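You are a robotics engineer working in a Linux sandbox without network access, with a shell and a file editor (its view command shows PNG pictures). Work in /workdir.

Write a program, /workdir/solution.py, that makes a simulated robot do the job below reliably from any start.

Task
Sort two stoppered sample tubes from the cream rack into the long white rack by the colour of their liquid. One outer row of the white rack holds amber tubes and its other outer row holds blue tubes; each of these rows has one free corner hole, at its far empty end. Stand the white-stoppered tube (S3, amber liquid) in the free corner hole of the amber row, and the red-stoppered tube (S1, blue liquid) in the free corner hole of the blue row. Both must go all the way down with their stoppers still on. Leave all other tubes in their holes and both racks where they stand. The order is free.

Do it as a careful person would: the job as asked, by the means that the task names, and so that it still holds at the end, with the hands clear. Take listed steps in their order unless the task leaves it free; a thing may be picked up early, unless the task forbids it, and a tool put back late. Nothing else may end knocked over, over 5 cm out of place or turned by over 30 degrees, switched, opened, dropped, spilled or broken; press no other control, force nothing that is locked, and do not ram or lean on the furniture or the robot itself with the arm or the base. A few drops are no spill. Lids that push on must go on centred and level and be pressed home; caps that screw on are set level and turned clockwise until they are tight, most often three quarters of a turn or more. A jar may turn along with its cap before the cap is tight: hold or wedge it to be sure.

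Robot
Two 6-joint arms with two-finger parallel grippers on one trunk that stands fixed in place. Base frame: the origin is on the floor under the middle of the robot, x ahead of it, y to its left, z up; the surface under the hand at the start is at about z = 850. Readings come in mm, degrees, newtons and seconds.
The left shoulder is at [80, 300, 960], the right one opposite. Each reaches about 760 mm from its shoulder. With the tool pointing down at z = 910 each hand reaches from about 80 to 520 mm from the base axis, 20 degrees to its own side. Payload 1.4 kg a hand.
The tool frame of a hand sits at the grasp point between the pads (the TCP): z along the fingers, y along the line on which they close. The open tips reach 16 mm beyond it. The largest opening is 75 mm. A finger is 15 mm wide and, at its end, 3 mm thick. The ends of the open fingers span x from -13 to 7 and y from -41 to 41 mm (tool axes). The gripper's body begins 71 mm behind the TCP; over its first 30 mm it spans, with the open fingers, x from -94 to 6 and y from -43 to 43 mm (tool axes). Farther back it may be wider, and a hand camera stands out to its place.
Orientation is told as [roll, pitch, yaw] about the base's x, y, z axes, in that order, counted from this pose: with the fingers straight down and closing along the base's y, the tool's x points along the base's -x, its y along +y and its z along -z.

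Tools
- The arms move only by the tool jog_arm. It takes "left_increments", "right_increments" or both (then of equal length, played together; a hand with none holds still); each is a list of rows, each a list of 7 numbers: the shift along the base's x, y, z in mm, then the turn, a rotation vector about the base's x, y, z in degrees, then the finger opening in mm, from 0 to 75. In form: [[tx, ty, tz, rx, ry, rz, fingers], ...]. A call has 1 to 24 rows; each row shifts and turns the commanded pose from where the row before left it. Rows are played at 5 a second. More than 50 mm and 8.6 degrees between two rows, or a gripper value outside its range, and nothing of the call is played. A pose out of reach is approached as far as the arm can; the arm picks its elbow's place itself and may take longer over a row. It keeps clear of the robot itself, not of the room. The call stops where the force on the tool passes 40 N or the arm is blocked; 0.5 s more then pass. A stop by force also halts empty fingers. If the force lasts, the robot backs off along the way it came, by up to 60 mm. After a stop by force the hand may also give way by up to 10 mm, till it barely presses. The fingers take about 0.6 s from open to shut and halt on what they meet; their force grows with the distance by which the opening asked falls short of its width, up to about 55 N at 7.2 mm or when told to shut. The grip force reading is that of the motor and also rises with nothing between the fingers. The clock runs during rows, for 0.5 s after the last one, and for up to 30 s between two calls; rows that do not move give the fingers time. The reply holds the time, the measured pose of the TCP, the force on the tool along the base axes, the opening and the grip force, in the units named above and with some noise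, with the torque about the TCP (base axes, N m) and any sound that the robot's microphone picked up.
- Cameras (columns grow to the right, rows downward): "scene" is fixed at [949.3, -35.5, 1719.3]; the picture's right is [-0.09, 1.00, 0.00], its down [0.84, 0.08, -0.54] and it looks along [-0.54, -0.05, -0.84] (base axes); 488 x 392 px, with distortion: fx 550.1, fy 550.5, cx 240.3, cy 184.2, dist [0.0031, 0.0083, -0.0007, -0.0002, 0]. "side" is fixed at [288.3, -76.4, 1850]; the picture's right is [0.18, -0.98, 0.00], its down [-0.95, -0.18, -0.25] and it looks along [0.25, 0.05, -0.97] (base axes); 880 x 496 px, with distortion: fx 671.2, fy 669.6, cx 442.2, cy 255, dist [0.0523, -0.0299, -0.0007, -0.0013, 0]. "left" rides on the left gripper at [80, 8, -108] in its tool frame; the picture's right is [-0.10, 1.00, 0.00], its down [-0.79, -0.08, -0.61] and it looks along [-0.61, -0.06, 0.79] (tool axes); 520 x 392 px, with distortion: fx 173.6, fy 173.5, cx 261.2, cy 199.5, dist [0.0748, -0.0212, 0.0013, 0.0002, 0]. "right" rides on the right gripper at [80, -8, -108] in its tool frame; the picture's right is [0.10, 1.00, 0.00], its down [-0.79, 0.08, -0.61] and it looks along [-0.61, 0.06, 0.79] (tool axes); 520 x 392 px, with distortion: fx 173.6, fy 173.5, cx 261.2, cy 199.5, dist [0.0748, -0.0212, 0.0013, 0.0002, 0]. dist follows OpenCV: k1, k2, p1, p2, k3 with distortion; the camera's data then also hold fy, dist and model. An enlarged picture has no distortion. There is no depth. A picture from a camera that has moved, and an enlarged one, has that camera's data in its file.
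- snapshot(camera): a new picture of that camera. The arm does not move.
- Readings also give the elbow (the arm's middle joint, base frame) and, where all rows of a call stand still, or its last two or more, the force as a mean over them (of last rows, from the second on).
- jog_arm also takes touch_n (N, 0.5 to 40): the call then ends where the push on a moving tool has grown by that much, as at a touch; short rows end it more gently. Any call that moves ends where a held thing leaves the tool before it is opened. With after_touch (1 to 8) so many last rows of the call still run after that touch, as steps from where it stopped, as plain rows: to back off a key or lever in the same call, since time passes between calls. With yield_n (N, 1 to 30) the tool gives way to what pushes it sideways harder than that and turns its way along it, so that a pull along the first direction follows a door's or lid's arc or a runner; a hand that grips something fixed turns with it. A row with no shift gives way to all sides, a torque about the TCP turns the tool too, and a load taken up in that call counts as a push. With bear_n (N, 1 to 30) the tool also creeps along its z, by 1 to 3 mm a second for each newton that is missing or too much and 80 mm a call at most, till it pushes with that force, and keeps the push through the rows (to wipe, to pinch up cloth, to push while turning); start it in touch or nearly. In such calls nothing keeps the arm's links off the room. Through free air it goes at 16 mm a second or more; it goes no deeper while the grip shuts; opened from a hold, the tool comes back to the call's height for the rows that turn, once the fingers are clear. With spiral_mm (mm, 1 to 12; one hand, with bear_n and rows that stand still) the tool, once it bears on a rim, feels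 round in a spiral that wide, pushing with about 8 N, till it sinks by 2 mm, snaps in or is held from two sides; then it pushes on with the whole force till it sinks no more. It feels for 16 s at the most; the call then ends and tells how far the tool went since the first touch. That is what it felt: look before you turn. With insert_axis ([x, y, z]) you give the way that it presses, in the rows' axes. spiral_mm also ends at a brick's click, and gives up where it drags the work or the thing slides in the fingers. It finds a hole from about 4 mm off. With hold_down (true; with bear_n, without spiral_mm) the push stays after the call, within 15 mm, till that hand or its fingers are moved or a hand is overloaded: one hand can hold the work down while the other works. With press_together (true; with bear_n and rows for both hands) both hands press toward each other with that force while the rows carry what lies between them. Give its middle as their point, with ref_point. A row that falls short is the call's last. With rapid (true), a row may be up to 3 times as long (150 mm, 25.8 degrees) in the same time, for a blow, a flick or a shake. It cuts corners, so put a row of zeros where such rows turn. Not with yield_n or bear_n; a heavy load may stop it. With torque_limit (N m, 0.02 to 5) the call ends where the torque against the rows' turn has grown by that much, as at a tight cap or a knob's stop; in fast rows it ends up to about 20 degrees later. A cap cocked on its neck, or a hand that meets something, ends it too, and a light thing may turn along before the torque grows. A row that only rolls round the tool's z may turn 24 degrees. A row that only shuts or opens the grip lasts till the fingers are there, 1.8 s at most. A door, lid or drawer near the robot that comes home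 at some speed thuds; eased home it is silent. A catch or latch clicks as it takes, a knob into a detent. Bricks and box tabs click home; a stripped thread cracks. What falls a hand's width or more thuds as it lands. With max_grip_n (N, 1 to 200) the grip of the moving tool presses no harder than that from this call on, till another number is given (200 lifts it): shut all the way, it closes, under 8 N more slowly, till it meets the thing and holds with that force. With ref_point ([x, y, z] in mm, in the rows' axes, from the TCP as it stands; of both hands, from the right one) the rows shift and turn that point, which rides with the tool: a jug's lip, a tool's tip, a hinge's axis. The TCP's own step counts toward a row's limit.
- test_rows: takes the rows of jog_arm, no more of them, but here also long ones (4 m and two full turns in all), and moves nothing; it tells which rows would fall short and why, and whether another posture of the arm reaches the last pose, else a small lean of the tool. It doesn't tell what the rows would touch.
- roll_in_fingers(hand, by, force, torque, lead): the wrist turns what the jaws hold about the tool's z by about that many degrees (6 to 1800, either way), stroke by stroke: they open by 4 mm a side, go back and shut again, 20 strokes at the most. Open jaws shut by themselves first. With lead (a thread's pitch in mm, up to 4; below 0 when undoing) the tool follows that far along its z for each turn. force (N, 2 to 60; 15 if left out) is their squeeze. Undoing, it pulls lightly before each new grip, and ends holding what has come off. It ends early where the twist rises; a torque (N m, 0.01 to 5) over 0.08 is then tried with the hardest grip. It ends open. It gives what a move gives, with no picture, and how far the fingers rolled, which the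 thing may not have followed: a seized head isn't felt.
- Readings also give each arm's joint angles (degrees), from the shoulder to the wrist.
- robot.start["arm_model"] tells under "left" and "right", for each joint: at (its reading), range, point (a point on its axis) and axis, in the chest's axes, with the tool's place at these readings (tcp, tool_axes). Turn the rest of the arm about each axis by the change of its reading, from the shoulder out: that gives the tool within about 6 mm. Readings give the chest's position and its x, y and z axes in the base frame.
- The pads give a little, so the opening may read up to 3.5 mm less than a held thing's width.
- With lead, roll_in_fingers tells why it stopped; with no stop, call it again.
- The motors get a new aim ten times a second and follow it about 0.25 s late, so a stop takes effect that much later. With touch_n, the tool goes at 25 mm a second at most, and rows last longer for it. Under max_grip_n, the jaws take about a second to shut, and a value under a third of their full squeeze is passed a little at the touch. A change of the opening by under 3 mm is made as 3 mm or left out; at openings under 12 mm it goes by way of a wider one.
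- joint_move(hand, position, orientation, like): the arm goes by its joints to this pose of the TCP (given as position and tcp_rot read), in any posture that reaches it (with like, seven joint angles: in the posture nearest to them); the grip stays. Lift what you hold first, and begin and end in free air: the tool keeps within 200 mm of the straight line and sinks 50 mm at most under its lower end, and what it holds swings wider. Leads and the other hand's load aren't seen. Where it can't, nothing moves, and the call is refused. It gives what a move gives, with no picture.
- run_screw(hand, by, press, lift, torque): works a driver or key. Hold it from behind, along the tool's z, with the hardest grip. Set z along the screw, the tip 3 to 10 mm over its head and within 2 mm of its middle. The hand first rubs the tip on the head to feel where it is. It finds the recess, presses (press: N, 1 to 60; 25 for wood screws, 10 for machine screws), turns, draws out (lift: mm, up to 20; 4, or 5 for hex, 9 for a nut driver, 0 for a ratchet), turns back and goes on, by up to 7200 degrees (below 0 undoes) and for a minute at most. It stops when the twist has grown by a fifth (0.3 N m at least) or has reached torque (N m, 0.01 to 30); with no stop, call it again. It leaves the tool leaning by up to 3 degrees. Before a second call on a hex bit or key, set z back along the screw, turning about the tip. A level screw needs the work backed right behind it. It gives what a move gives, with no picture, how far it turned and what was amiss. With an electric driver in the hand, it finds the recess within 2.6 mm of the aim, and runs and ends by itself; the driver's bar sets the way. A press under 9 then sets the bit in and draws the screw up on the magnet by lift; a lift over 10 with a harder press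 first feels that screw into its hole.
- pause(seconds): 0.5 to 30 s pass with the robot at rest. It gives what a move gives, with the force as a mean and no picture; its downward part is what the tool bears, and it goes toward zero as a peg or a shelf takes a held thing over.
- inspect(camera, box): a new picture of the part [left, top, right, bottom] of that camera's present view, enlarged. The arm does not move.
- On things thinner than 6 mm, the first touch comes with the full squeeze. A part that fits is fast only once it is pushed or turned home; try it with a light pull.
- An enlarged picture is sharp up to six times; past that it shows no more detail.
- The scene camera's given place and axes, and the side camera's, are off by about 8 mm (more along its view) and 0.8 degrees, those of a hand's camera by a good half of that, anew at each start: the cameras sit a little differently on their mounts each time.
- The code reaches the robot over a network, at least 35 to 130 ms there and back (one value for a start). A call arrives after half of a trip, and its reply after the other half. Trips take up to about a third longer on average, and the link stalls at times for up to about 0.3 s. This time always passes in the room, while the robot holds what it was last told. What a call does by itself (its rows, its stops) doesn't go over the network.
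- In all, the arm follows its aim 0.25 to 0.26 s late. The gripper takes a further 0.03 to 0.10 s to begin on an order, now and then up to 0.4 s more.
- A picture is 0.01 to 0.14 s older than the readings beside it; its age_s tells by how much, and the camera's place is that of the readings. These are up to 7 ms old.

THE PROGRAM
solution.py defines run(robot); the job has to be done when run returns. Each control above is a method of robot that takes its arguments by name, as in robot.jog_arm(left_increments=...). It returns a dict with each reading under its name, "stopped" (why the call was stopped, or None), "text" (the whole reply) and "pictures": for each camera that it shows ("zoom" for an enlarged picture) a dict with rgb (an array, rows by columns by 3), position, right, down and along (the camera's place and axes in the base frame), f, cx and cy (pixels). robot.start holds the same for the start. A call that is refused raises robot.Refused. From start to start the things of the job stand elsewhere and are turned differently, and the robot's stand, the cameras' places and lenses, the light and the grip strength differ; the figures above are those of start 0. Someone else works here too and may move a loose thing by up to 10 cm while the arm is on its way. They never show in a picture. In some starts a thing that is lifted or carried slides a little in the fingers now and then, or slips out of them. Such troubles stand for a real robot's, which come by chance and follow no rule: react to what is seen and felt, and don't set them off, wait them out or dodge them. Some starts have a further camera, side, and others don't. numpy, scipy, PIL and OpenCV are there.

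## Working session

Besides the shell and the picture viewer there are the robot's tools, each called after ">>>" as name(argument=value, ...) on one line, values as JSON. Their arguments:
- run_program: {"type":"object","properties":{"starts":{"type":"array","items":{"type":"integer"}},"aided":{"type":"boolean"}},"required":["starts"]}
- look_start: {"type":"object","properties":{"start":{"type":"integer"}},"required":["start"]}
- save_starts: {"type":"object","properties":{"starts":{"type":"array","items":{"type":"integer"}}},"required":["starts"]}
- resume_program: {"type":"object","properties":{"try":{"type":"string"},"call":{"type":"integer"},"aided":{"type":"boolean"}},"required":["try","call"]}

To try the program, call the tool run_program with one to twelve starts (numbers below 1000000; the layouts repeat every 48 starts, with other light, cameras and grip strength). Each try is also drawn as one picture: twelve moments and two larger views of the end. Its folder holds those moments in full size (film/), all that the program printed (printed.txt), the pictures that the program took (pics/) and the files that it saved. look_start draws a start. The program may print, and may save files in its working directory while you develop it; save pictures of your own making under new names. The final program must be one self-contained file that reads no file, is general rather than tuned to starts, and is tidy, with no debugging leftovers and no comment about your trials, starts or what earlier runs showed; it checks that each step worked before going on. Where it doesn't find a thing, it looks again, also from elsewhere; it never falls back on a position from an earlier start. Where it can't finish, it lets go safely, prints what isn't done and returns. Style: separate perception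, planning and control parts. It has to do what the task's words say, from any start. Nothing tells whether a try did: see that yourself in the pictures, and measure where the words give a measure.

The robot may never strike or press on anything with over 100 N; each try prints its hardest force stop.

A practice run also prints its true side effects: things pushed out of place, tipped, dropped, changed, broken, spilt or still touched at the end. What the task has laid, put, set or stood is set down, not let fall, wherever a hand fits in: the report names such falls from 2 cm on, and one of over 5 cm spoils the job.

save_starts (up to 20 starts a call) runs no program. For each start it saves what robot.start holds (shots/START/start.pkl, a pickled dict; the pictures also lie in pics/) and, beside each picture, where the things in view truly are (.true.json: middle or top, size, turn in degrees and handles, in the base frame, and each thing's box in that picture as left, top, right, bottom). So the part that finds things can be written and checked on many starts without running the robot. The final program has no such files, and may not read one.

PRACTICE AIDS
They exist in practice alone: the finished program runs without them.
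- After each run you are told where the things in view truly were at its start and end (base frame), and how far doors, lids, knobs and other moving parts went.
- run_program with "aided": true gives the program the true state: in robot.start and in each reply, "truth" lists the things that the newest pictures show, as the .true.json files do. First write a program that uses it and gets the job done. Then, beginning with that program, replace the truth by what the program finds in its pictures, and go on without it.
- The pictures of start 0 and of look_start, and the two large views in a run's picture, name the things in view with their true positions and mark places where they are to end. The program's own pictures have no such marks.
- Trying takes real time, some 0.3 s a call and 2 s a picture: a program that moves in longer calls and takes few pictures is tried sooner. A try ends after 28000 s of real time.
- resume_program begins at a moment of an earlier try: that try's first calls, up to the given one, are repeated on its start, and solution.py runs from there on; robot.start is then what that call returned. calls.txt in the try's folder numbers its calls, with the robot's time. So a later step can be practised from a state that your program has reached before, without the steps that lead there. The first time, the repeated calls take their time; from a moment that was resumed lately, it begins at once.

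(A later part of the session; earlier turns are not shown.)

View /workdir/v/a.png

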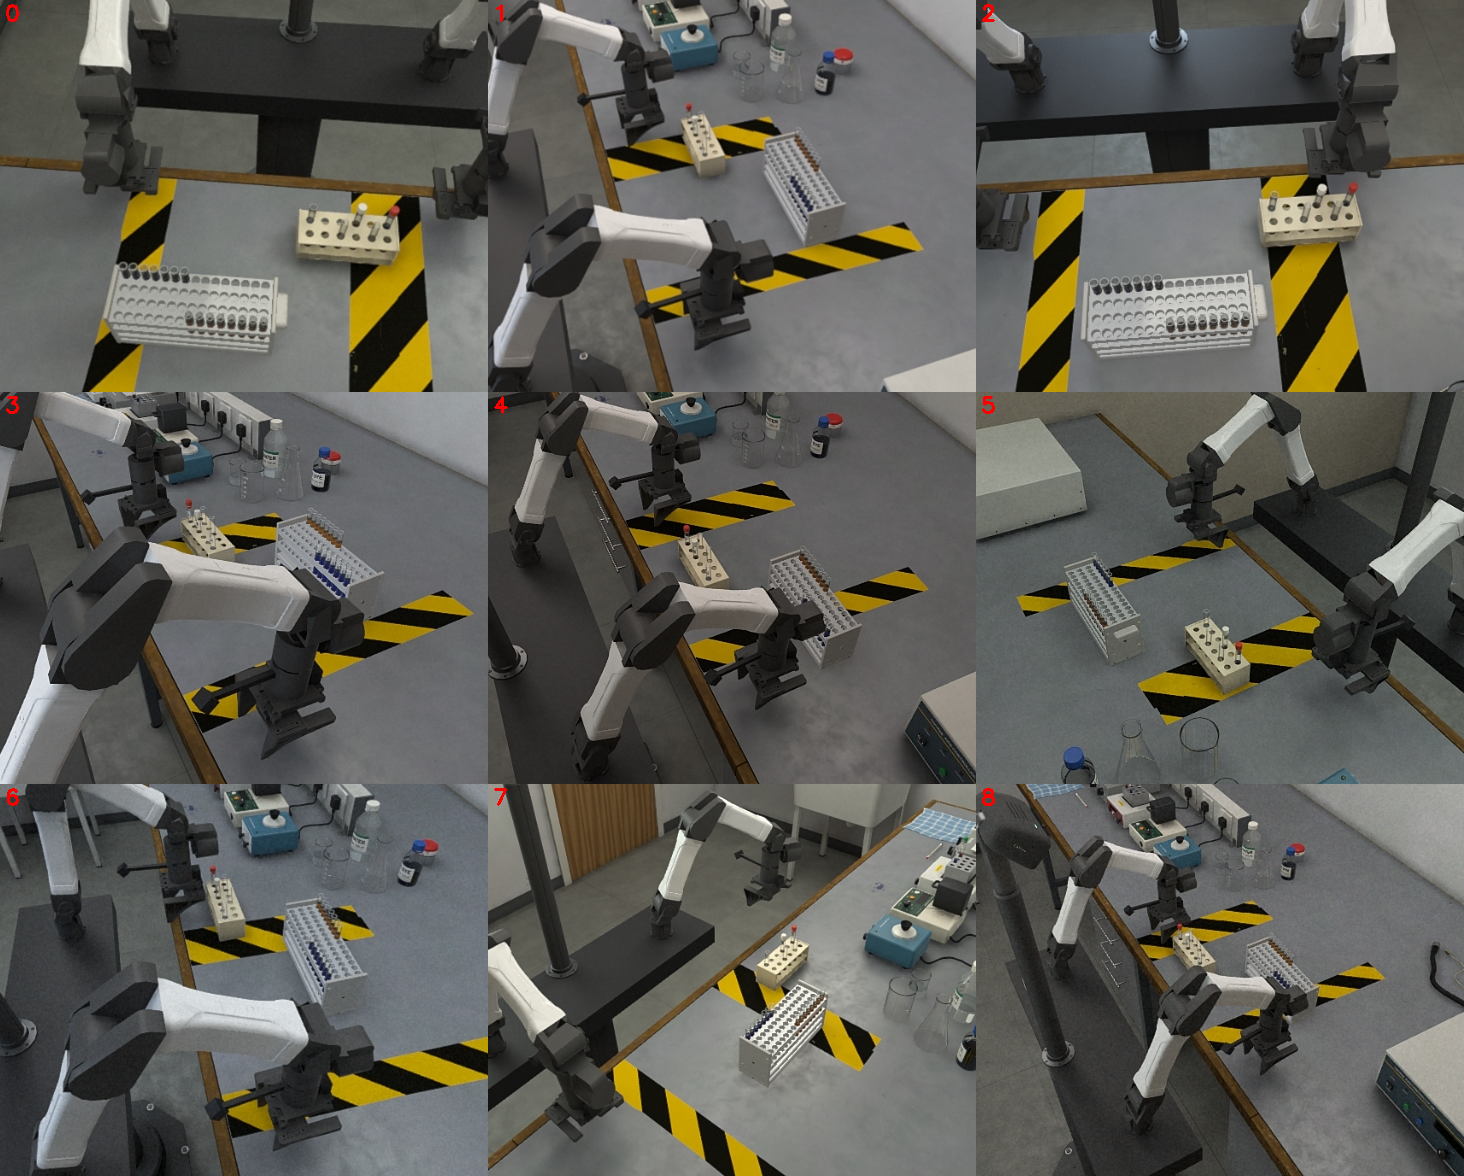

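View /workdir/v/b.png

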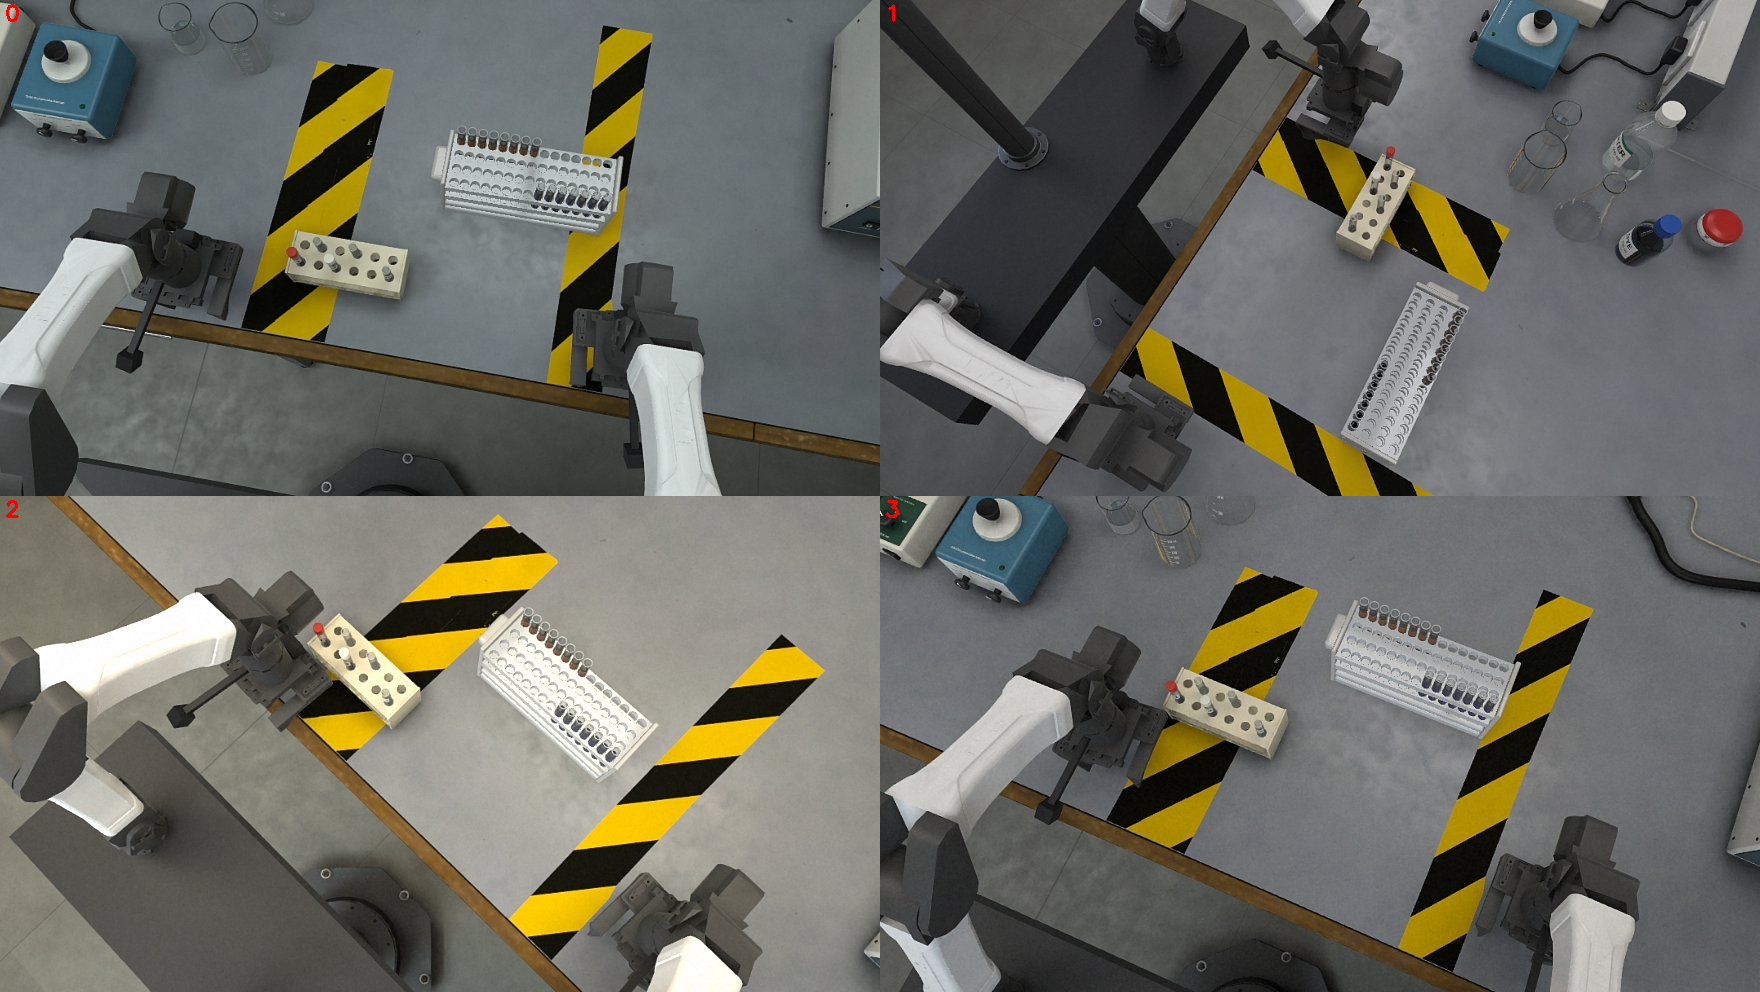

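```bash
cd /workdir; cat > solution.py <<'E'
import numpy as np, pickle
def run(robot):
    out=[]
    for cam,box in [('scene',[95,245,295,370]),('scene',[285,190,415,280]),('side',[425,115,635,240]),('side',[275,215,420,310]),('side',[80,160,260,390]),('left',[0,200,200,392]),('left',[150,150,400,330])]:
        r=robot.inspect(camera=cam,box=box)
        p=r['pictures']
        print(cam,box,list(p),{k:(v if k!='rgb' else v.shape) for k,v in list(p.values())[0].items()}, r['time_s'] if 'time_s' in r else None)
        print(r['text'][:600])
        out.append(r)
    r=robot.test_rows(left_increments=[[0,0,150,0,0,0,75],[100,0,0,0,-60,0,75],[300,0,0,0,0,0,75]])
    print(r)
    pickle.dump(out,open('out.pkl','wb'))
E
```

```text
(no output)
```

>>> run_program(starts=[0], aided=true)

```text
start 0: the program ran to its end; ended at 0 s after 8 calls; force stops 0; side effects: none; picture: runs/003_start0/film.png
truly, at the start (base frame, mm): sample tube middle [487.0, 111.0, 905.0], turned -90.0 degrees; white rack back row hole 15 top [697.0, -249.0, 887.0], turned -90.0 degrees; sample tube middle [487.0, 163.0, 905.0], turned -90.0 degrees; white rack front row hole 1 top [631.0, -37.0, 887.0], turned -90.0 degrees; tube stopper middle [487.0, 163.0, 957.0], turned -90.0 degrees; glass test tube middle [512.0, 136.0, 905.0], turned -90.0 degrees; tube stopper middle [487.0, 111.0, 957.0], turned -90.0 degrees; cream tube rack middle [500.0, 97.0, 881.0], turned -90.0 degrees; glass test tube middle [512.0, 85.0, 905.0], turned -90.0 degrees; glass test tube middle [633.0, -249.0, 937.0], turned -90.0 degrees; glass test tube middle [633.0, -234.0, 937.0], turned -90.0 degrees; glass test tube middle [633.0, -219.0, 937.0], turned -90.0 degrees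; glass test tube middle [633.0, -204.0, 937.0], turned -90.0 degrees; glass test tube middle [632.0, -188.0, 937.0], turned -90.0 degrees; glass test tube middle [632.0, -173.0, 937.0], turned -90.0 degrees; glass test tube middle [632.0, -158.0, 937.0], turned -90.0 degrees
truly, at the end (base frame, mm): sample tube middle [487.0, 111.0, 905.0], turned -90.0 degrees; white rack back row hole 15 top [697.0, -249.0, 887.0], turned -90.0 degrees; sample tube middle [487.0, 163.0, 905.0], turned -90.0 degrees; white rack front row hole 1 top [631.0, -37.0, 887.0], turned -90.0 degrees; tube stopper middle [487.0, 163.0, 957.0], turned -90.0 degrees; glass test tube middle [512.0, 136.0, 905.0], turned -90.0 degrees; tube stopper middle [487.0, 111.0, 957.0], turned -90.0 degrees; cream tube rack middle [500.0, 97.0, 881.0], turned -90.0 degrees; glass test tube middle [512.0, 85.0, 905.0], turned -90.0 degrees; glass test tube middle [633.0, -249.0, 937.0], turned -90.0 degrees; glass test tube middle [633.0, -234.0, 937.0], turned -90.0 degrees; glass test tube middle [633.0, -219.0, 937.0], turned -90.0 degrees; glass test tube middle [633.0, -204.0, 937.0], turned -90.0 degrees; glass test tube middle [632.0, -188.0, 937.0], turned -90.0 degrees; glass test tube middle [632.0, -173.0, 937.0], turned -90.0 degrees; glass test tube middle [632.0, -158.0, 937.0], turned -90.0 degrees
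lear posture reaches the last pose from here)', 'left hand would fall short': 'row 1, 3 (row 1: joint 4 at its end (1 is at the shoulder); short by 26.0 mm and 0.0 degrees; no clear posture reaches the last pose from here)', 'truth': [{'name': 'sample tube', 'centre': [487.0, 111.0, 905.0], 'size': [12.0, 12.0, 100.0], 'yaw': -90.0, 'tilt': 1, 'foot_top_z': [855.0, 955.0]}, {'name': 'white rack back row hole 15', 'top': [697.0, -249.0, 887.0], 'size': [14.0, 14.0], 'yaw': -90.0}, {'name': 'sample tube', 'centre': [487.0, 163.0, 905.0], 'size': [12.0, 12.0, 100.0], 'yaw': -90.0, 'tilt': 1, 'foot_top_z': [855.0, 955.0]}, {'name': 'white rack front row hole 1', 'top': [631.0, -37.0, 887.0], 'size': [14.0, 14.0], 'yaw': -90.0}, {'name': 'tube stopper', 'centre': [487.0, 163.0, 957.0], 'size': [14.0, 14.0, 19.0], 'yaw': -90.0, 'tilt': 1, 'foot_top_z': [947.0, 966.0]}, {'name': 'glass test tube', 'centre': [512.0, 136.0, 905.0], 'size': [12.0, 12.0, 100.0], 'yaw': -90.0, 'tilt': 1, 'foot_top_z': [855.0, 955.0]}, {'name': 'tube stopper', 'centre': [487.0, 111.0, 957.0], 'size': [14.0, 14.0, 19.0], 'yaw': -90.0, 'tilt': 1, 'foot_top_z': [947.0, 966.0]}, {'name': 'cream tube rack', 'centre': [500.0, 97.0, 881.0], 'size': [168.0, 66.0, 62.0], 'yaw': -90.0, 'tilt': 0, 'foot_top_z': [850.0, 912.0]}, {'name': 'glass test tube', 'centre': [512.0, 85.0, 905.0], 'size': [12.0, 12.0, 100.0], 'yaw': -90.0, 'tilt': 1, 'foot_top_z': [855.0, 955.0]}, {'name': 'glass test tube', 'centre': [633.0, -249.0, 937.0], 'size': [12.0, 12.0, 100.0], 'yaw': -90.0, 'tilt': 1, 'foot_top_z': [887.0, 988.0]}, {'name': 'glass test tube', 'centre': [633.0, -234.0, 937.0], 'size': [12.0, 12.0, 100.0], 'yaw': -90.0, 'tilt': 1, 'foot_top_z': [887.0, 988.0]}, {'name': 'glass test tube', 'centre': [633.0, -219.0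, 937.0], 'size': [12.0, 12.0, 100.0], 'yaw': -90.0, 'tilt': 1, 'foot_top_z': [887.0, 988.0]}, {'name': 'glass test tube', 'centre': [633.0, -204.0, 937.0], 'size': [12.0, 12.0, 100.0], 'yaw': -90.0, 'tilt': 1, 'foot_top_z': [887.0, 988.0]}, {'name': 'glass test tube', 'centre': [632.0, -188.0, 937.0], 'size': [12.0, 12.0, 100.0], 'yaw': -90.0, 'tilt': 1, 'foot_top_z': [887.0, 988.0]}, {'name': 'glass test tube', 'centre': [632.0, -173.0, 937.0], 'size': [12.0, 12.0, 100.0], 'yaw': -90.0, 'tilt': 1, 'foot_top_z': [887.0, 988.0]}, {'name': 'glass test tube', 'centre': [632.0, -158.0, 937.0], 'size': [12.0, 12.0, 100.0], 'yaw': -90.0, 'tilt': 1, 'foot_top_z': [887.0, 988.0]}], 'pictures': {}}
```

```bash
cd /workdir; ls -R runs/003_start0 | head -40; cut -c1-700 runs/003_start0/printed.txt | head -8; cat runs/003_start0/calls.txt; python3 - <<'E'
import cv2,glob,numpy as np
fs=sorted(glob.glob('runs/003_start0/pics/*zoom*.png'))
for f in fs: print(f,cv2.imread(f).shape)
E
```

```text
runs/003_start0:
calls.txt
film
film.png
out.pkl
pics
printed.txt
solution.py

runs/003_start0/film:
00_0s.png
01_0s.png
02_0s.png
03_0s.png
04_0s.png
05_0s.png
06_0s.png
07_0s.png
08_0s.png
09_0s.png
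10_0s.png
11_0s.png

runs/003_start0/pics:
000_left.json
000_left.png
000_right.json
000_right.png
000_scene.json
000_scene.png
000_side.json
000_side.png
001_zoom.json
001_zoom.png
002_zoom.json
002_zoom.png
003_zoom.json
003_zoom.png
004_zoom.json
004_zoom.png
scene [95, 245, 295, 370] ['zoom'] {'position': array([ 949.3,  -35.5, 1719.3]), 'right': array([-0.0914,  0.9958,  0.    ]), 'down': array([ 0.8353,  0.0766, -0.5445]), 'along': array([-0.5422, -0.0498, -0.8388]), 'f': 1342.6, 'cx': 354.4, 'cy': -105.0, 'age_s': 0.072, 'rgb': (392, 488, 3)} None
2.44 times; it has an f, cx and cy of its own
scene [285, 190, 415, 280] ['zoom'] {'position': array([ 949.3,  -35.5, 1719.3]), 'right': array([-0.0914,  0.9958,  0.    ]), 'down': array([ 0.8353,  0.0766, -0.5445]), 'along': array([-0.5422, -0.0498, -0.8388]), 'f': 2065.4, 'cx': -168.0, 'cy': 5.1, 'age_s': 0.055, 'rgb': (392, 488, 3)} None
3.75 times; it has an f, cx and cy of its own
side [425, 115, 635, 240] ['zoom'] {'position': array([ 288.3,  -76.4, 1850. ]), 'right': array([ 0.1811, -0.9835,  0.    ]), 'down': array([-0.952 , -0.1754, -0.2507]), 'along': array([ 0.2466,  0.0454, -0.9681]), 'f': 2670.8, 'cx': 91.7, 'cy': 556.9, 'age_s': 0.067, 'rgb': (497, 880, 3)} None
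3.98 times; it has an f, cx and cy of its own
side [275, 215, 420, 310] ['zoom'] {'position': array([ 288.3,  -76.4, 1850. ]), 'right': array([ 0.1811, -0.9835,  0.    ]), 'down': array([-0.952 , -0.1754, -0.2507]), 'along': array([ 0.2466,  0.0454, -0.9681]), 'f': 3507.0, 'cx': 932.8, 'cy': 209.2, 'age_s': 0.06, 'rgb': (497, 880, 3)} None
5.22 times; it has an f, cx and cy of its own
1 0.1 s inspect
2 0.1 s inspect
3 0.2 s inspect
4 0.2 s inspect
5 0.3 s inspect
6 0.3 s inspect
7 0.4 s inspect
8 0.5 s test_rows
runs/003_start0/pics/001_zoom.png (392, 488, 3)
runs/003_start0/pics/002_zoom.png (392, 488, 3)
runs/003_start0/pics/003_zoom.png (497, 880, 3)
runs/003_start0/pics/004_zoom.png (497, 880, 3)
runs/003_start0/pics/005_zoom.png (497, 880, 3)
runs/003_start0/pics/006_zoom.png (392, 520, 3)
runs/003_start0/pics/007_zoom.png (392, 520, 3)
```

```bash
cd /workdir; cat > tile.py <<'E'
import cv2,sys,numpy as np
def tile(ims,n,out,scale=1):
    ims=[cv2.imread(i) if isinstance(i,str) else i for i in ims]
    if scale!=1: ims=[cv2.resize(i,None,fx=scale,fy=scale,interpolation=cv2.INTER_AREA if scale<1 else cv2.INTER_CUBIC) for i in ims]
    H=max(i.shape[0] for i in ims);W=max(i.shape[1] for i in ims)
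    ims=[np.pad(i,((0,H-i.shape[0]+2),(0,W-i.shape[1]+2),(0,0))) for i in ims]
    while len(ims)%n: ims.append(ims[0]*0)
    cv2.imwrite(out,np.vstack([np.hstack(ims[i:i+n]) for i in range(0,len(ims),n)]))
if __name__=='__main__': tile(sys.argv[4:],int(sys.argv[2]),sys.argv[1],float(sys.argv[3]))
E
python3 tile.py v/a.png 2 1 runs/003_start0/pics/00[3-5]_zoom.png runs/003_start0/pics/001_zoom.png;python3 tile.py v/b.png 3 1 runs/003_start0/pics/00[267]_zoom.png
```

```text
(no output)
```

View /workdir/v/a.png

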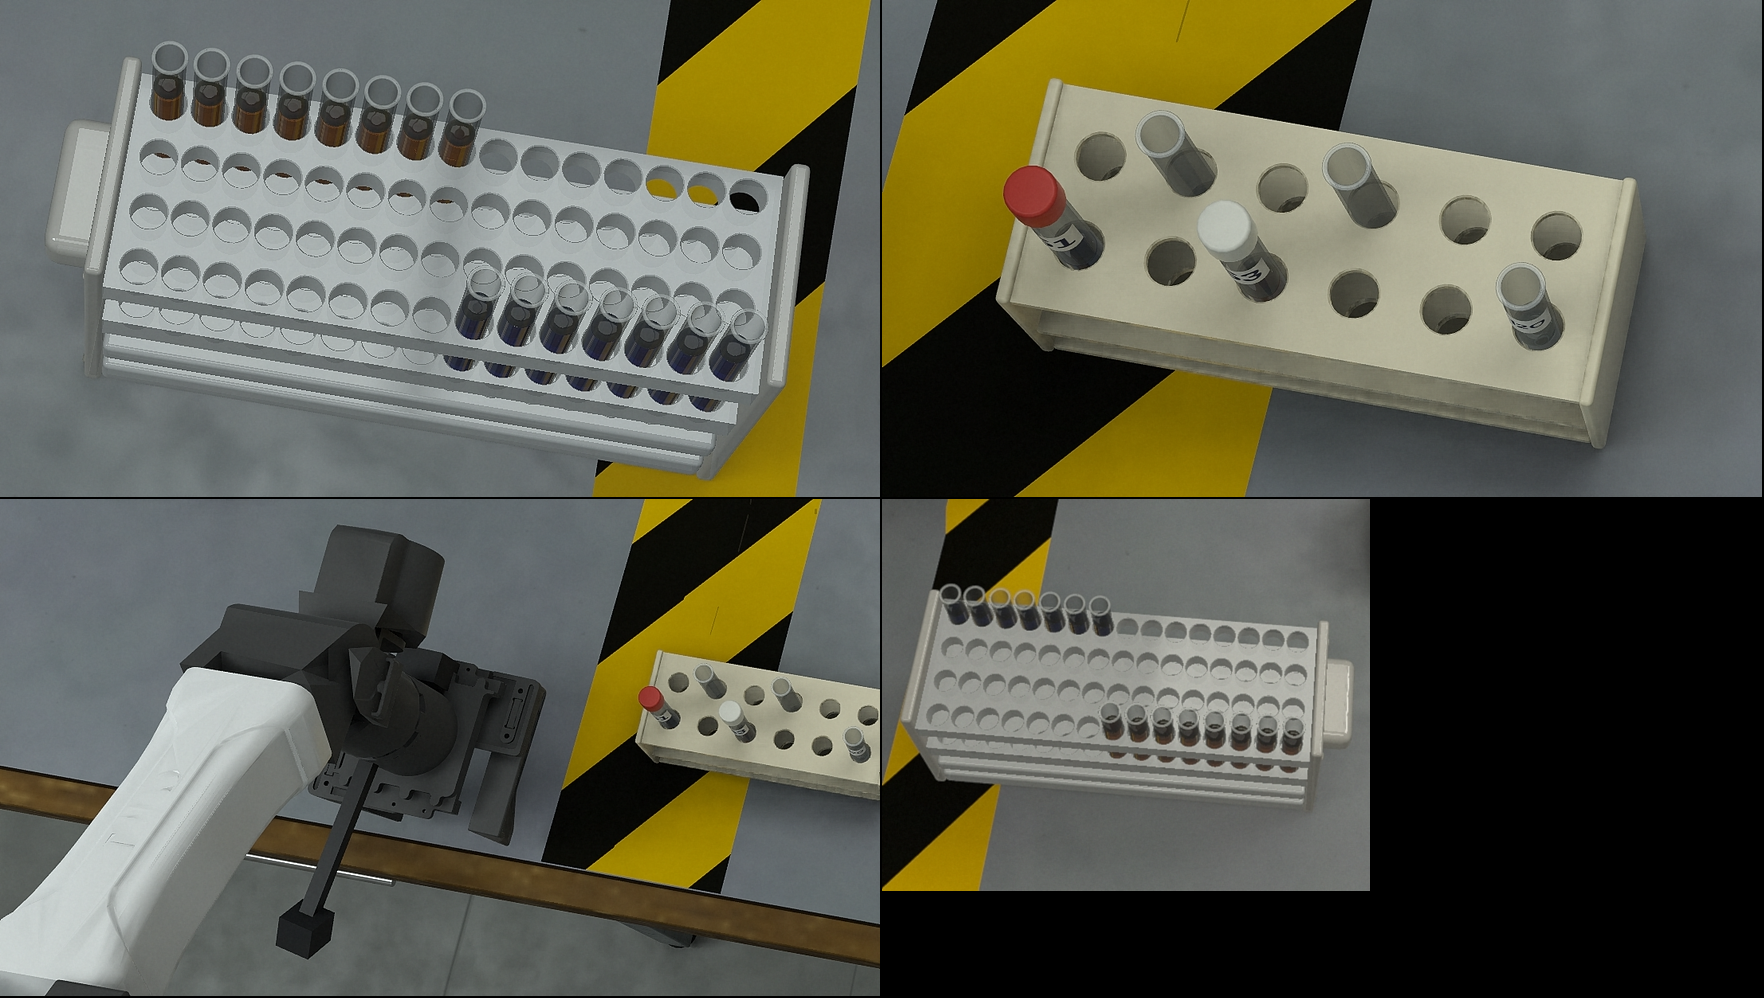

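View /workdir/v/b.png

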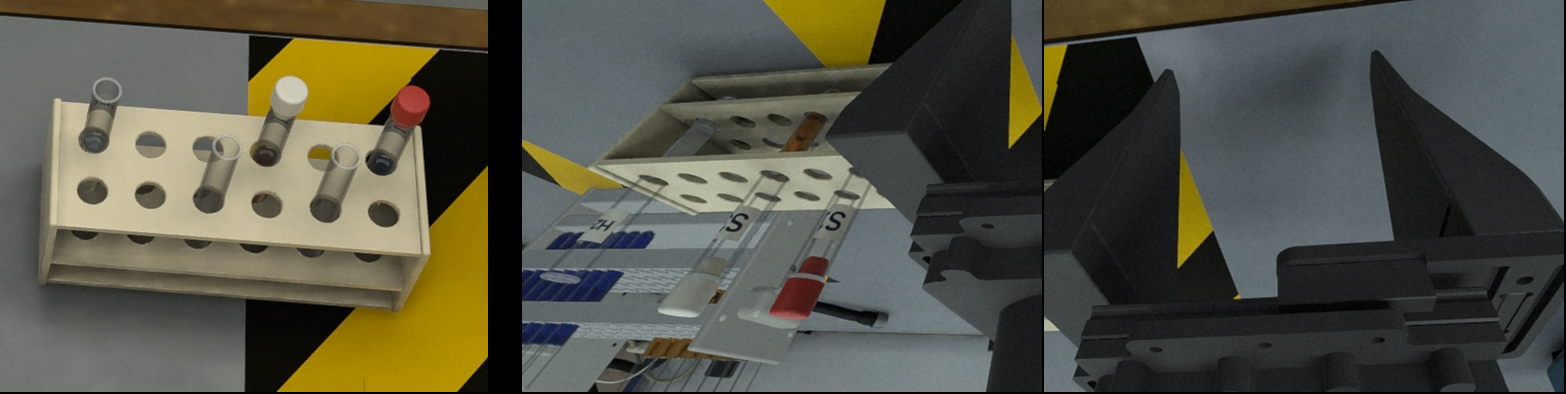

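```bash
cd /workdir; cat > kin.py <<'E'
import numpy as np, cv2
from scipy.spatial.transform import Rotation as Rot
R0=np.diag([-1.,1.,-1.])
def rotvec(v): return cv2.Rodrigues(np.asarray(v,float).reshape(3,1))[0]
def logrot(R): return Rot.from_matrix(R).as_rotvec()
def rpy2R(r): return Rot.from_euler('xyz',r,degrees=True).as_matrix()@R0
def toolR(pitch,yaw): return rpy2R([0,-pitch,yaw])
def ortho(R):
    u,_,v=np.linalg.svd(R); return u@v
class Chain:
    def __init__(s,start,hand):
        m=start['arm_model'][hand]; k=[i for i,r in enumerate(m['range']) if r[1]>r[0]]
        s.k=k; A=np.array(start['chest axes']).T; c=np.array(start['chest position'])
        s.at=np.radians(np.array(m['at'])[k]); s.lim=np.radians(np.array(m['range'])[k])
        s.pt=np.array(m['point'])[k]@A.T+c; ax=np.array(m['axis'])[k]@A.T; s.ax=ax/np.linalg.norm(ax,axis=1)[:,None]
        s.p0=A@np.array(m['tcp'])+c; s.R0=ortho(A@np.array(m['tool_axes']).T)
    def fk(s,q,jac=False):
        R=np.eye(3);t=np.zeros(3);P=[];X=[]
        for i in range(6):
            P.append(R@s.pt[i]+t);X.append(R@s.ax[i])
            Ri=rotvec(s.ax[i]*(q[i]-s.at[i])); t=t+R@(s.pt[i]-Ri@s.pt[i]); R=R@Ri
        p=R@s.p0+t; Rt=R@s.R0
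        if not jac: return p,Rt
        P=np.array(P);X=np.array(X)
        return p,Rt,np.vstack([np.cross(X,p-P).T,X.T])
    def ik(s,p,R,q=None,it=60):
        q=s.at.copy() if q is None else q.copy()
        W=np.array([1,1,1,200,200,200.])
        for _ in range(it):
            pp,RR,J=s.fk(q,True); e=np.r_[p-pp,logrot(R@RR.T)]*W
            if np.abs(e).max()<0.01: break
            J=J*W[:,None]; d=np.linalg.solve(J.T@J+4*np.eye(6),J.T@e); d*=min(1,0.4/np.abs(d).max())
            q=np.clip(q+d,s.lim[:,0],s.lim[:,1])
        return q,np.linalg.norm(e)
E
python3 - <<'E'
import pickle,json
from kin import *
np.set_printoptions(precision=1,suppress=True,linewidth=150)
d=pickle.load(open('shots/4/start.pkl','rb'))
for c in d['pictures']:
  for t in json.load(open(f'shots/4/pics/000_{c}.true.json'))['things']:
    if 'white test' in t['name']: print(t)
c=Chain(d,'right')
print(np.linalg.norm(np.diff(c.pt,axis=0),axis=1))
for q3 in (2,10,20,30,93.4):
    q=c.at.copy();q[2]=np.radians(q3); p,R,J=c.fk(q,True)
    R3=rotvec(c.ax[2]*(q[2]-c.at[2])); w=c.pt[2]+R3@(c.pt[3]-c.pt[2]); print(q3,np.linalg.norm(w-c.pt[1]))
for z in (945,1010,1050,1070):
  o=[]
  for th in (0,20,30,45,60,70,75,80,85,90,95,100):
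    rs=[];q=None
    for r in range(150,790,5):
        q,e=c.ik(np.array([80+r,-300,z]),toolR(th,0),q)
        if e<0.3: rs.append(r)
        else: q=None
    o.append((th,rs[0],rs[-1]) if rs else None)
  print(z,o)
E
```

```text
{'name': 'white test tube rack', 'centre': [614.0, -168.0, 908.0], 'size': [268.0, 86.0, 116.0], 'yaw': -90.0, 'tilt': 0, 'foot_top_z': [850.0, 966.0], 'box': [280, 157, 374, 277]}
{'name': 'white test tube rack', 'centre': [614.0, -168.0, 908.0], 'size': [268.0, 86.0, 116.0], 'yaw': -90.0, 'tilt': 0, 'foot_top_z': [850.0, 966.0], 'box': [257, 277, 478, 404]}
{'name': 'white test tube rack', 'centre': [614.0, -168.0, 908.0], 'size': [268.0, 86.0, 116.0], 'yaw': -90.0, 'tilt': 0, 'foot_top_z': [850.0, 966.0], 'box': [-33, 281, 65, 399]}
{'name': 'white test tube rack', 'centre': [614.0, -168.0, 908.0], 'size': [268.0, 86.0, 116.0], 'yaw': -90.0, 'tilt': 0, 'foot_top_z': [850.0, 966.0], 'box': [513, 257, 599, 459]}
[ 45.5 264.  252.2  83.9  53. ]
2 513.4780855364778
10 515.9174934221401
20 515.4337684384117
30 511.02934348765285
93.4 396.5660130762802
945 [(0, 150, 400), (20, 150, 505), (30, 150, 550), (45, 150, 620), (60, 150, 680), (70, 180, 715), (75, 200, 725), (80, 280, 740), (85, 305, 745), (90, 320, 755), (95, 435, 755), (100, 510, 760)]
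1010 [(0, 150, 315), (20, 150, 465), (30, 150, 515), (45, 150, 590), (60, 150, 655), (70, 150, 695), (75, 165, 710), (80, 185, 725), (85, 205, 735), (90, 215, 745), (95, 290, 750), (100, 315, 755)]
1050 [None, (20, 150, 425), (30, 150, 485), (45, 150, 565), (60, 150, 635), (70, 150, 680), (75, 150, 695), (80, 155, 710), (85, 180, 725), (90, 200, 735), (95, 210, 745), (100, 220, 750)]
1070 [None, (20, 150, 400), (30, 150, 470), (45, 150, 550), (60, 150, 625), (70, 150, 670), (75, 150, 690), (80, 150, 705), (85, 165, 720), (90, 185, 730), (95, 200, 740), (100, 215, 745)]
```

```bash
cd /workdir; cat > exp_base.py <<'E'
import pickle,time
class Arm:
    def __init__(s,robot,hand,log):
        s.r=robot;s.h=hand;s.log=log;s.ch=Chain(robot.start,hand);s.take(robot.start);s.cp=s.p.copy();s.cR=s.R.copy();s.g=75
    def take(s,r):
        s.last=r;s.p=np.array(r[s.h+'_position'],float);s.R=rpy2R(r[s.h+'_tcp_rot']);s.q=np.radians(np.array(r[s.h+'_joint angles'])[s.ch.k])
    def jog(s,rows,tag='',**k):
        r=s.r.jog_arm(**{s.h+'_increments':[[float(x) for x in w] for w in rows]},**k)
        for w in rows:
            s.cp=s.cp+w[:3]; s.cR=rotvec(np.radians(w[3:6]))@s.cR
        s.take(r); s.log.append(dict(tag=tag,hand=s.h,cp=s.cp.copy(),cR=s.cR.copy(),p=s.p,R=s.R,q=s.q,t=r['time_s'],F=r[s.h+'_wrist_force'],T=r[s.h+'_wrist_torque'],w=r[s.h+'_gripper_width'],gf=r[s.h+'_finger_force'],stopped=r['stopped'],truth=r.get('truth'),pics=list(r['pictures'])))
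        if r['stopped']: print('STOP',tag,r['stopped'])
        return r
    def goto(s,p,R,g=None,step=25,tag='',**k):
        if g is not None: s.g=g
        d=np.array(p)-s.cp; w=np.degrees(logrot(R@s.cR.T)); n=int(max(1,np.ceil(np.linalg.norm(d)/step),np.ceil(np.linalg.norm(w)/6)))
        rows=[np.r_[d/n,w/n,s.g]]*n
        for i in range(0,n,24): r=s.jog(rows[i:i+24],tag,**k)
        return r
    def settle(s,p,R,n=3,tag=''):
        for i in range(n):
            r=s.jog([np.r_[np.array(p)-s.p,np.degrees(logrot(R@s.R.T)),s.g]],tag)
        return r
E
cat > exp1.py <<'E'
def run(robot):
    np.set_printoptions(precision=1,suppress=True,linewidth=150)
    log=[];shots=[]
    A=Arm(robot,'right',log);B=Arm(robot,'left',log)
    def shot(cam,box,tag):
        r=robot.inspect(camera=cam,box=box); shots.append((tag,cam,r['pictures']['zoom'],r.get('truth')))
    def views(cam,tag):
        r=robot.snapshot(camera=cam); shots.append((tag,cam,r['pictures'][cam],r.get('truth')))
    r=A.goto(A.cp+[0,0,80],A.cR); print(r['text'],list(r['pictures']))
    B.goto(B.cp+[0,0,80],B.cR)
    B.goto([400,330,1060],toolR(40,0))
    A.goto([450,-300,1060],toolR(45,0))
    A.goto([620,-250,1080],toolR(60,5));views('right','a')
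    print(A.p-A.cp,np.degrees(logrot(A.R@A.cR.T)))
    # small step responses
    for ax in range(6):
        for sg,n in((1,8),(-1,16),(1,8)):
            for i in range(n):
                w=np.zeros(7);w[6]=75;w[ax]=sg*(1.5 if ax<3 else 0.5)
                A.jog([w],'ax%d'%ax)
    shot('side',[425,115,680,420],'side')
    shot('scene',[40,60,300,370],'scene')
    pickle.dump((log,shots),open('out.pkl','wb'))
E
cat kin.py exp_base.py exp1.py > solution.py
```

```text
(no output)
```

>>> run_program(starts=[0])

```text
start 0: the program ran to its end; ended at 157 s after 200 calls; force stops 0; side effects: none; picture: runs/004_start0/film.png
truly, at the start (base frame, mm): sample tube middle [487.0, 111.0, 905.0], turned -90.0 degrees; white rack back row hole 15 top [697.0, -249.0, 887.0], turned -90.0 degrees; sample tube middle [487.0, 163.0, 905.0], turned -90.0 degrees; white rack front row hole 1 top [631.0, -37.0, 887.0], turned -90.0 degrees; tube stopper middle [487.0, 163.0, 957.0], turned -90.0 degrees; glass test tube middle [512.0, 136.0, 905.0], turned -90.0 degrees; tube stopper middle [487.0, 111.0, 957.0], turned -90.0 degrees; cream tube rack middle [500.0, 97.0, 881.0], turned -90.0 degrees; glass test tube middle [512.0, 85.0, 905.0], turned -90.0 degrees; glass test tube middle [633.0, -249.0, 937.0], turned -90.0 degrees; glass test tube middle [633.0, -234.0, 937.0], turned -90.0 degrees; glass test tube middle [633.0, -219.0, 937.0], turned -90.0 degrees; glass test tube middle [633.0, -204.0, 937.0], turned -90.0 degrees; glass test tube middle [632.0, -188.0, 937.0], turned -90.0 degrees; glass test tube middle [632.0, -173.0, 937.0], turned -90.0 degrees; glass test tube middle [632.0, -158.0, 937.0], turned -90.0 degrees
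truly, at the end (base frame, mm): sample tube middle [487.0, 111.0, 905.0], turned -90.0 degrees; white rack back row hole 15 top [697.0, -249.0, 887.0], turned -90.0 degrees; sample tube middle [487.0, 163.0, 905.0], turned -90.0 degrees; white rack front row hole 1 top [631.0, -37.0, 887.0], turned -90.0 degrees; glass test tube middle [633.0, -249.0, 937.0], turned -90.0 degrees; glass test tube middle [633.0, -234.0, 937.0], turned -90.0 degrees; glass test tube middle [633.0, -219.0, 937.0], turned -90.0 degrees; glass test tube middle [633.0, -204.0, 937.0], turned -90.0 degrees; glass test tube middle [632.0, -188.0, 937.0], turned -90.0 degrees; glass test tube middle [632.0, -173.0, 937.0], turned -90.0 degrees; glass test tube middle [632.0, -158.0, 937.0], turned -90.0 degrees; glass test tube middle [697.0, -142.0, 937.0], turned -90.0 degrees; tube stopper middle [487.0, 163.0, 957.0], turned -90.0 degrees; glass test tube middle [697.0, -127.0, 937.0], turned -90.0 degrees; glass test tube middle [697.0, -112.0, 937.0], turned -90.0 degrees; white test tube rack middle [664.0, -134.0, 908.0], turned -90.0 degrees
time_s: 1.4
left_position: [396.8, 299.8, 885.6]
left_tcp_rot: [0.4, 0.0, -0.6]
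left_wrist_force: [-0.3, -0.5, 0.7]
left_wrist_torque: [-0.03, 0.02, 0.01]
left_gripper_width: 75.0
left_finger_force: 0.1
left_joint angles: [0.3, 26.6, 0.0, 93.2, 60.1, 90.4, -0.3]
left_elbow: [198.0, 299.1, 1195.9]
right_position: [392.9, -300.1, 957.2]
right_tcp_rot: [-0.5, 1.8, 0.5]
right_wrist_force: [-0.3, 0.2, -2.6]
right_wrist_torque: [0.0, -0.09, -0.01]
right_gripper_width: 75.0
right_finger_force: 0.0
right_joint angles: [0.2, 25.2, 0.0, 79.3, 77.4, 90.5, -0.2]
right_elbow: [192.0, -299.0, 1199.0]
right joints allow a turn about the tool's z of: [120.0, -120.0]
chest position: [0.0, -0.1, 959.9]
chest axes: [[1.0, 0.0, 0.0], [0.0, 1.0, 0.0], [0.0, 0.0, 1.0]] []
[-4.  -1.1 -0.5] [ 0.   0.3 -0.3]
```

```bash
cd /workdir; cat > an1.py <<'E'
import pickle,sys
from kin import *
import matplotlib; matplotlib.use('Agg'); import matplotlib.pyplot as plt
E
python3 an1.py; python3 - <<'E'
import pickle,sys
from kin import *
np.set_printoptions(precision=1,suppress=True,linewidth=170)
log,shots=pickle.load(open('runs/004_start0/out.pkl','rb'))
for l in log[:5]: print(l['hand'],l['cp'],l['p']-l['cp'],np.degrees(logrot(l['R']@l['cR'].T)),np.degrees(l['q']),l['F'])
for ax in range(6):
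    L=[l for l in log if l['tag']=='ax%d'%ax]
    E=np.array([np.r_[l['p']-log[4]['p'],np.degrees(logrot(l['R']@log[4]['R'].T))] for l in L])
    print('axis',ax)
    for k in ([0,2,4] if ax in(0,2,4) else [1,3,5]): print(' ',k,' '.join('%.1f'%x for x in E[:,k]))
    if ax in(0,2): print('  Fz',' '.join('%.0f'%l['F'][2] for l in L))
from tile import tile
tile([s[2]['rgb'][:,:,::-1] for s in shots],2,'v/a.png')
E
```

```text
right [ 393.5 -299.9  964.2] [-0.6 -0.2 -7. ] [-0.  1.  0.] [ 0.2 25.2 79.3 77.4 90.5 -0.2] [-0.3, 0.2, -2.6]
left [396.8 300.  965.6] [-1.5  0.4 -4.9] [0.  0.8 0. ] [ 0.2 24.7 78.9 77.2 90.4 -0.3] [-4.4, -0.9, -3.9]
left [ 400.  330. 1060.] [-0.3  0.5  0. ] [0.2 0.6 0.4] [ -6.3  -9.5 101.   49.2  86.4  -4.7] [2.7, -0.6, 1.7]
right [ 450. -300. 1060.] [ 0.1  0.8 -0.6] [-0.1  0.5  0.3] [ 0.1 -3.5 98.5 40.5 89.9 -0.2] [3.3, 0.4, 4.1]
right [ 620. -250. 1080.] [-4.  -1.1 -0.5] [ 0.   0.3 -0.3] [ 5.1 23.  72.5 24.8 90.3  0.2] [-0.8, -0.4, 0.4]
axis 0
  0 2.0 4.0 6.3 7.2 9.8 11.1 13.1 14.2 14.1 14.0 12.4 12.1 10.3 9.4 7.5 6.7 4.3 2.4 0.4 -0.7 -2.1 -3.5 -5.6 -6.6 -6.6 -6.3 -6.1 -3.9 -2.3 -1.6 0.8 2.5
  2 -0.1 0.4 2.8 2.9 3.7 4.2 3.2 4.2 4.4 4.3 -1.4 -1.3 -4.2 -4.7 -4.6 -4.1 -5.0 -4.8 -5.6 -5.2 -5.9 -5.6 -5.1 -5.4 -5.5 -5.3 -4.2 1.9 2.5 1.5 3.1 3.2
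  4 0.0 -0.2 -0.5 -0.6 -0.8 -0.9 -0.8 -0.9 -0.9 -0.9 -0.2 -0.2 0.2 0.3 0.4 0.4 0.6 0.6 0.7 0.7 0.7 0.8 0.7 0.7 0.7 0.7 0.6 -0.2 -0.3 -0.3 -0.5 -0.6
  Fz -4 -4 -4 -2 -2 -4 -3 -5 0 2 -1 2 -0 3 3 4 2 2 2 2 3 2 2 2 2 -3 -2 -3 -2 -4 -2 -5
axis 1
  1 1.3 1.6 3.3 5.3 6.4 7.2 8.9 11.1 10.6 9.9 8.6 8.0 6.0 5.2 4.0 2.3 0.6 -0.1 -2.0 -3.5 -5.7 -6.7 -8.5 -9.5 -9.1 -8.4 -7.0 -6.5 -5.7 -3.8 -2.7 -1.0
  3 0.1 0.1 0.1 0.1 0.0 0.0 -0.0 -0.1 -0.1 -0.1 -0.1 -0.1 -0.0 0.0 0.0 0.1 0.1 0.1 0.1 0.2 0.1 0.1 0.1 0.1 0.1 0.1 0.1 0.1 0.1 0.1 0.1 -0.0
  5 0.2 0.2 0.4 0.6 0.6 0.7 0.7 0.7 0.6 0.6 0.5 0.4 0.3 0.3 0.3 0.2 0.2 0.2 0.1 0.2 0.1 0.1 0.1 0.1 0.2 0.2 0.3 0.4 0.5 0.6 0.6 0.6
axis 2
  0 3.7 4.0 3.6 3.5 3.6 3.5 3.3 3.2 3.1 3.1 2.7 2.5 2.7 2.4 3.5 3.4 3.5 3.2 3.6 3.8 3.9 3.8 3.7 3.5 3.6 3.5 4.0 4.1 3.7 4.0 3.8 4.0
  2 2.2 4.5 7.6 8.1 10.5 12.8 14.0 16.5 16.5 16.4 13.5 9.6 9.7 6.1 5.9 4.1 1.5 -2.5 -2.5 -3.5 -4.9 -6.5 -9.8 -12.0 -12.1 -11.9 -10.3 -8.9 -7.4 -5.2 -3.4 -1.6
  4 -0.4 -0.6 -0.6 -0.6 -0.7 -0.8 -0.8 -0.8 -0.8 -0.8 -0.6 -0.3 -0.4 -0.2 -0.4 -0.3 -0.2 -0.0 -0.1 -0.2 -0.2 -0.1 -0.0 0.1 0.1 0.1 -0.0 -0.1 -0.1 -0.2 -0.2 -0.3
  Fz -4 -3 0 -2 -3 -3 -4 -3 -1 3 3 2 2 2 2 2 2 1 2 4 5 3 3 2 1 -0 -3 -2 -3 -2 -4 -2
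axis 3
  1 0.5 0.2 0.2 0.7 0.8 1.1 1.6 1.2 1.4 2.7 1.8 0.7 0.2 -0.7 -0.9 -0.4 0.5 1.0 0.7 -0.1 -0.6 -0.3 0.2 -0.4 -0.2 -0.4 -0.6 -0.3 0.5 1.0 1.1 1.4
  3 0.3 0.5 1.1 1.6 2.1 2.2 2.7 3.3 3.2 3.0 3.0 2.4 1.8 1.3 0.7 0.6 0.1 -0.4 -0.9 -1.8 -2.3 -2.3 -2.8 -3.6 -3.5 -3.3 -3.2 -2.6 -2.1 -1.5 -0.9 -0.4
  5 0.5 0.6 0.7 0.3 0.4 0.4 0.5 0.5 0.5 0.7 0.6 -0.0 0.4 0.3 0.2 0.1 0.2 0.1 0.1 0.2 0.1 0.1 0.1 0.3 0.3 0.2 0.2 0.1 0.6 0.3 0.5 0.4
axis 4
  0 2.6 3.3 3.4 3.6 2.5 2.9 3.2 3.2 4.1 4.3 4.6 5.0 4.5 4.2 4.8 4.5 4.4 5.5 5.3 5.2 5.0 5.1 5.1 5.2 5.1 4.9 3.7 3.4 2.6 2.5 2.6 2.7
  2 2.0 2.6 3.0 3.8 4.1 3.5 3.8 4.1 3.1 2.4 -2.7 -4.0 -5.6 -5.5 -5.6 -6.1 -5.7 -5.2 -5.3 -5.7 -5.4 -5.1 -5.2 -5.1 -5.1 -5.3 -4.5 -1.5 1.3 3.8 3.1 3.5
  4 0.2 0.3 0.7 1.1 1.6 2.0 2.5 3.2 2.9 2.9 3.0 2.8 2.3 1.8 1.2 0.8 0.2 -0.3 -0.8 -1.4 -1.9 -2.4 -2.4 -3.0 -3.0 -2.9 -2.4 -2.4 -2.1 -1.6 -1.1 -0.7
axis 5
  1 1.1 1.3 2.4 1.7 1.6 1.5 1.8 0.2 0.6 -0.4 0.1 -0.8 -1.0 -1.2 -0.5 -0.6 -0.5 -0.9 -0.6 -0.3 -0.5 -1.1 -1.0 -0.2 -0.3 -0.3 0.3 1.6 1.6 1.1 1.2 1.7
  3 -0.2 -0.1 0.0 0.1 0.2 -0.0 0.2 0.3 0.1 0.1 0.1 -0.1 -0.2 -0.3 -0.2 -0.3 -0.4 -0.2 -0.3 -0.4 -0.1 -0.3 -0.3 -0.2 -0.2 -0.1 0.0 0.2 0.2 -0.0 0.2 -0.0
  5 0.8 0.9 1.8 2.0 2.7 2.9 3.4 4.0 3.8 3.5 3.3 2.5 2.3 1.6 1.2 1.0 0.2 -0.1 -0.9 -1.5 -1.8 -2.5 -2.4 -3.3 -3.2 -3.1 -2.6 -1.9 -1.9 -1.0 -0.5 0.2Traceback (most recent call last):
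  File "/workdir/an1.py", line 3, in <module>
    import matplotlib; matplotlib.use('Agg'); import matplotlib.pyplot as plt
    ^^^^^^^^^^^^^^^^^
ModuleNotFoundError: No module named 'matplotlib'
```

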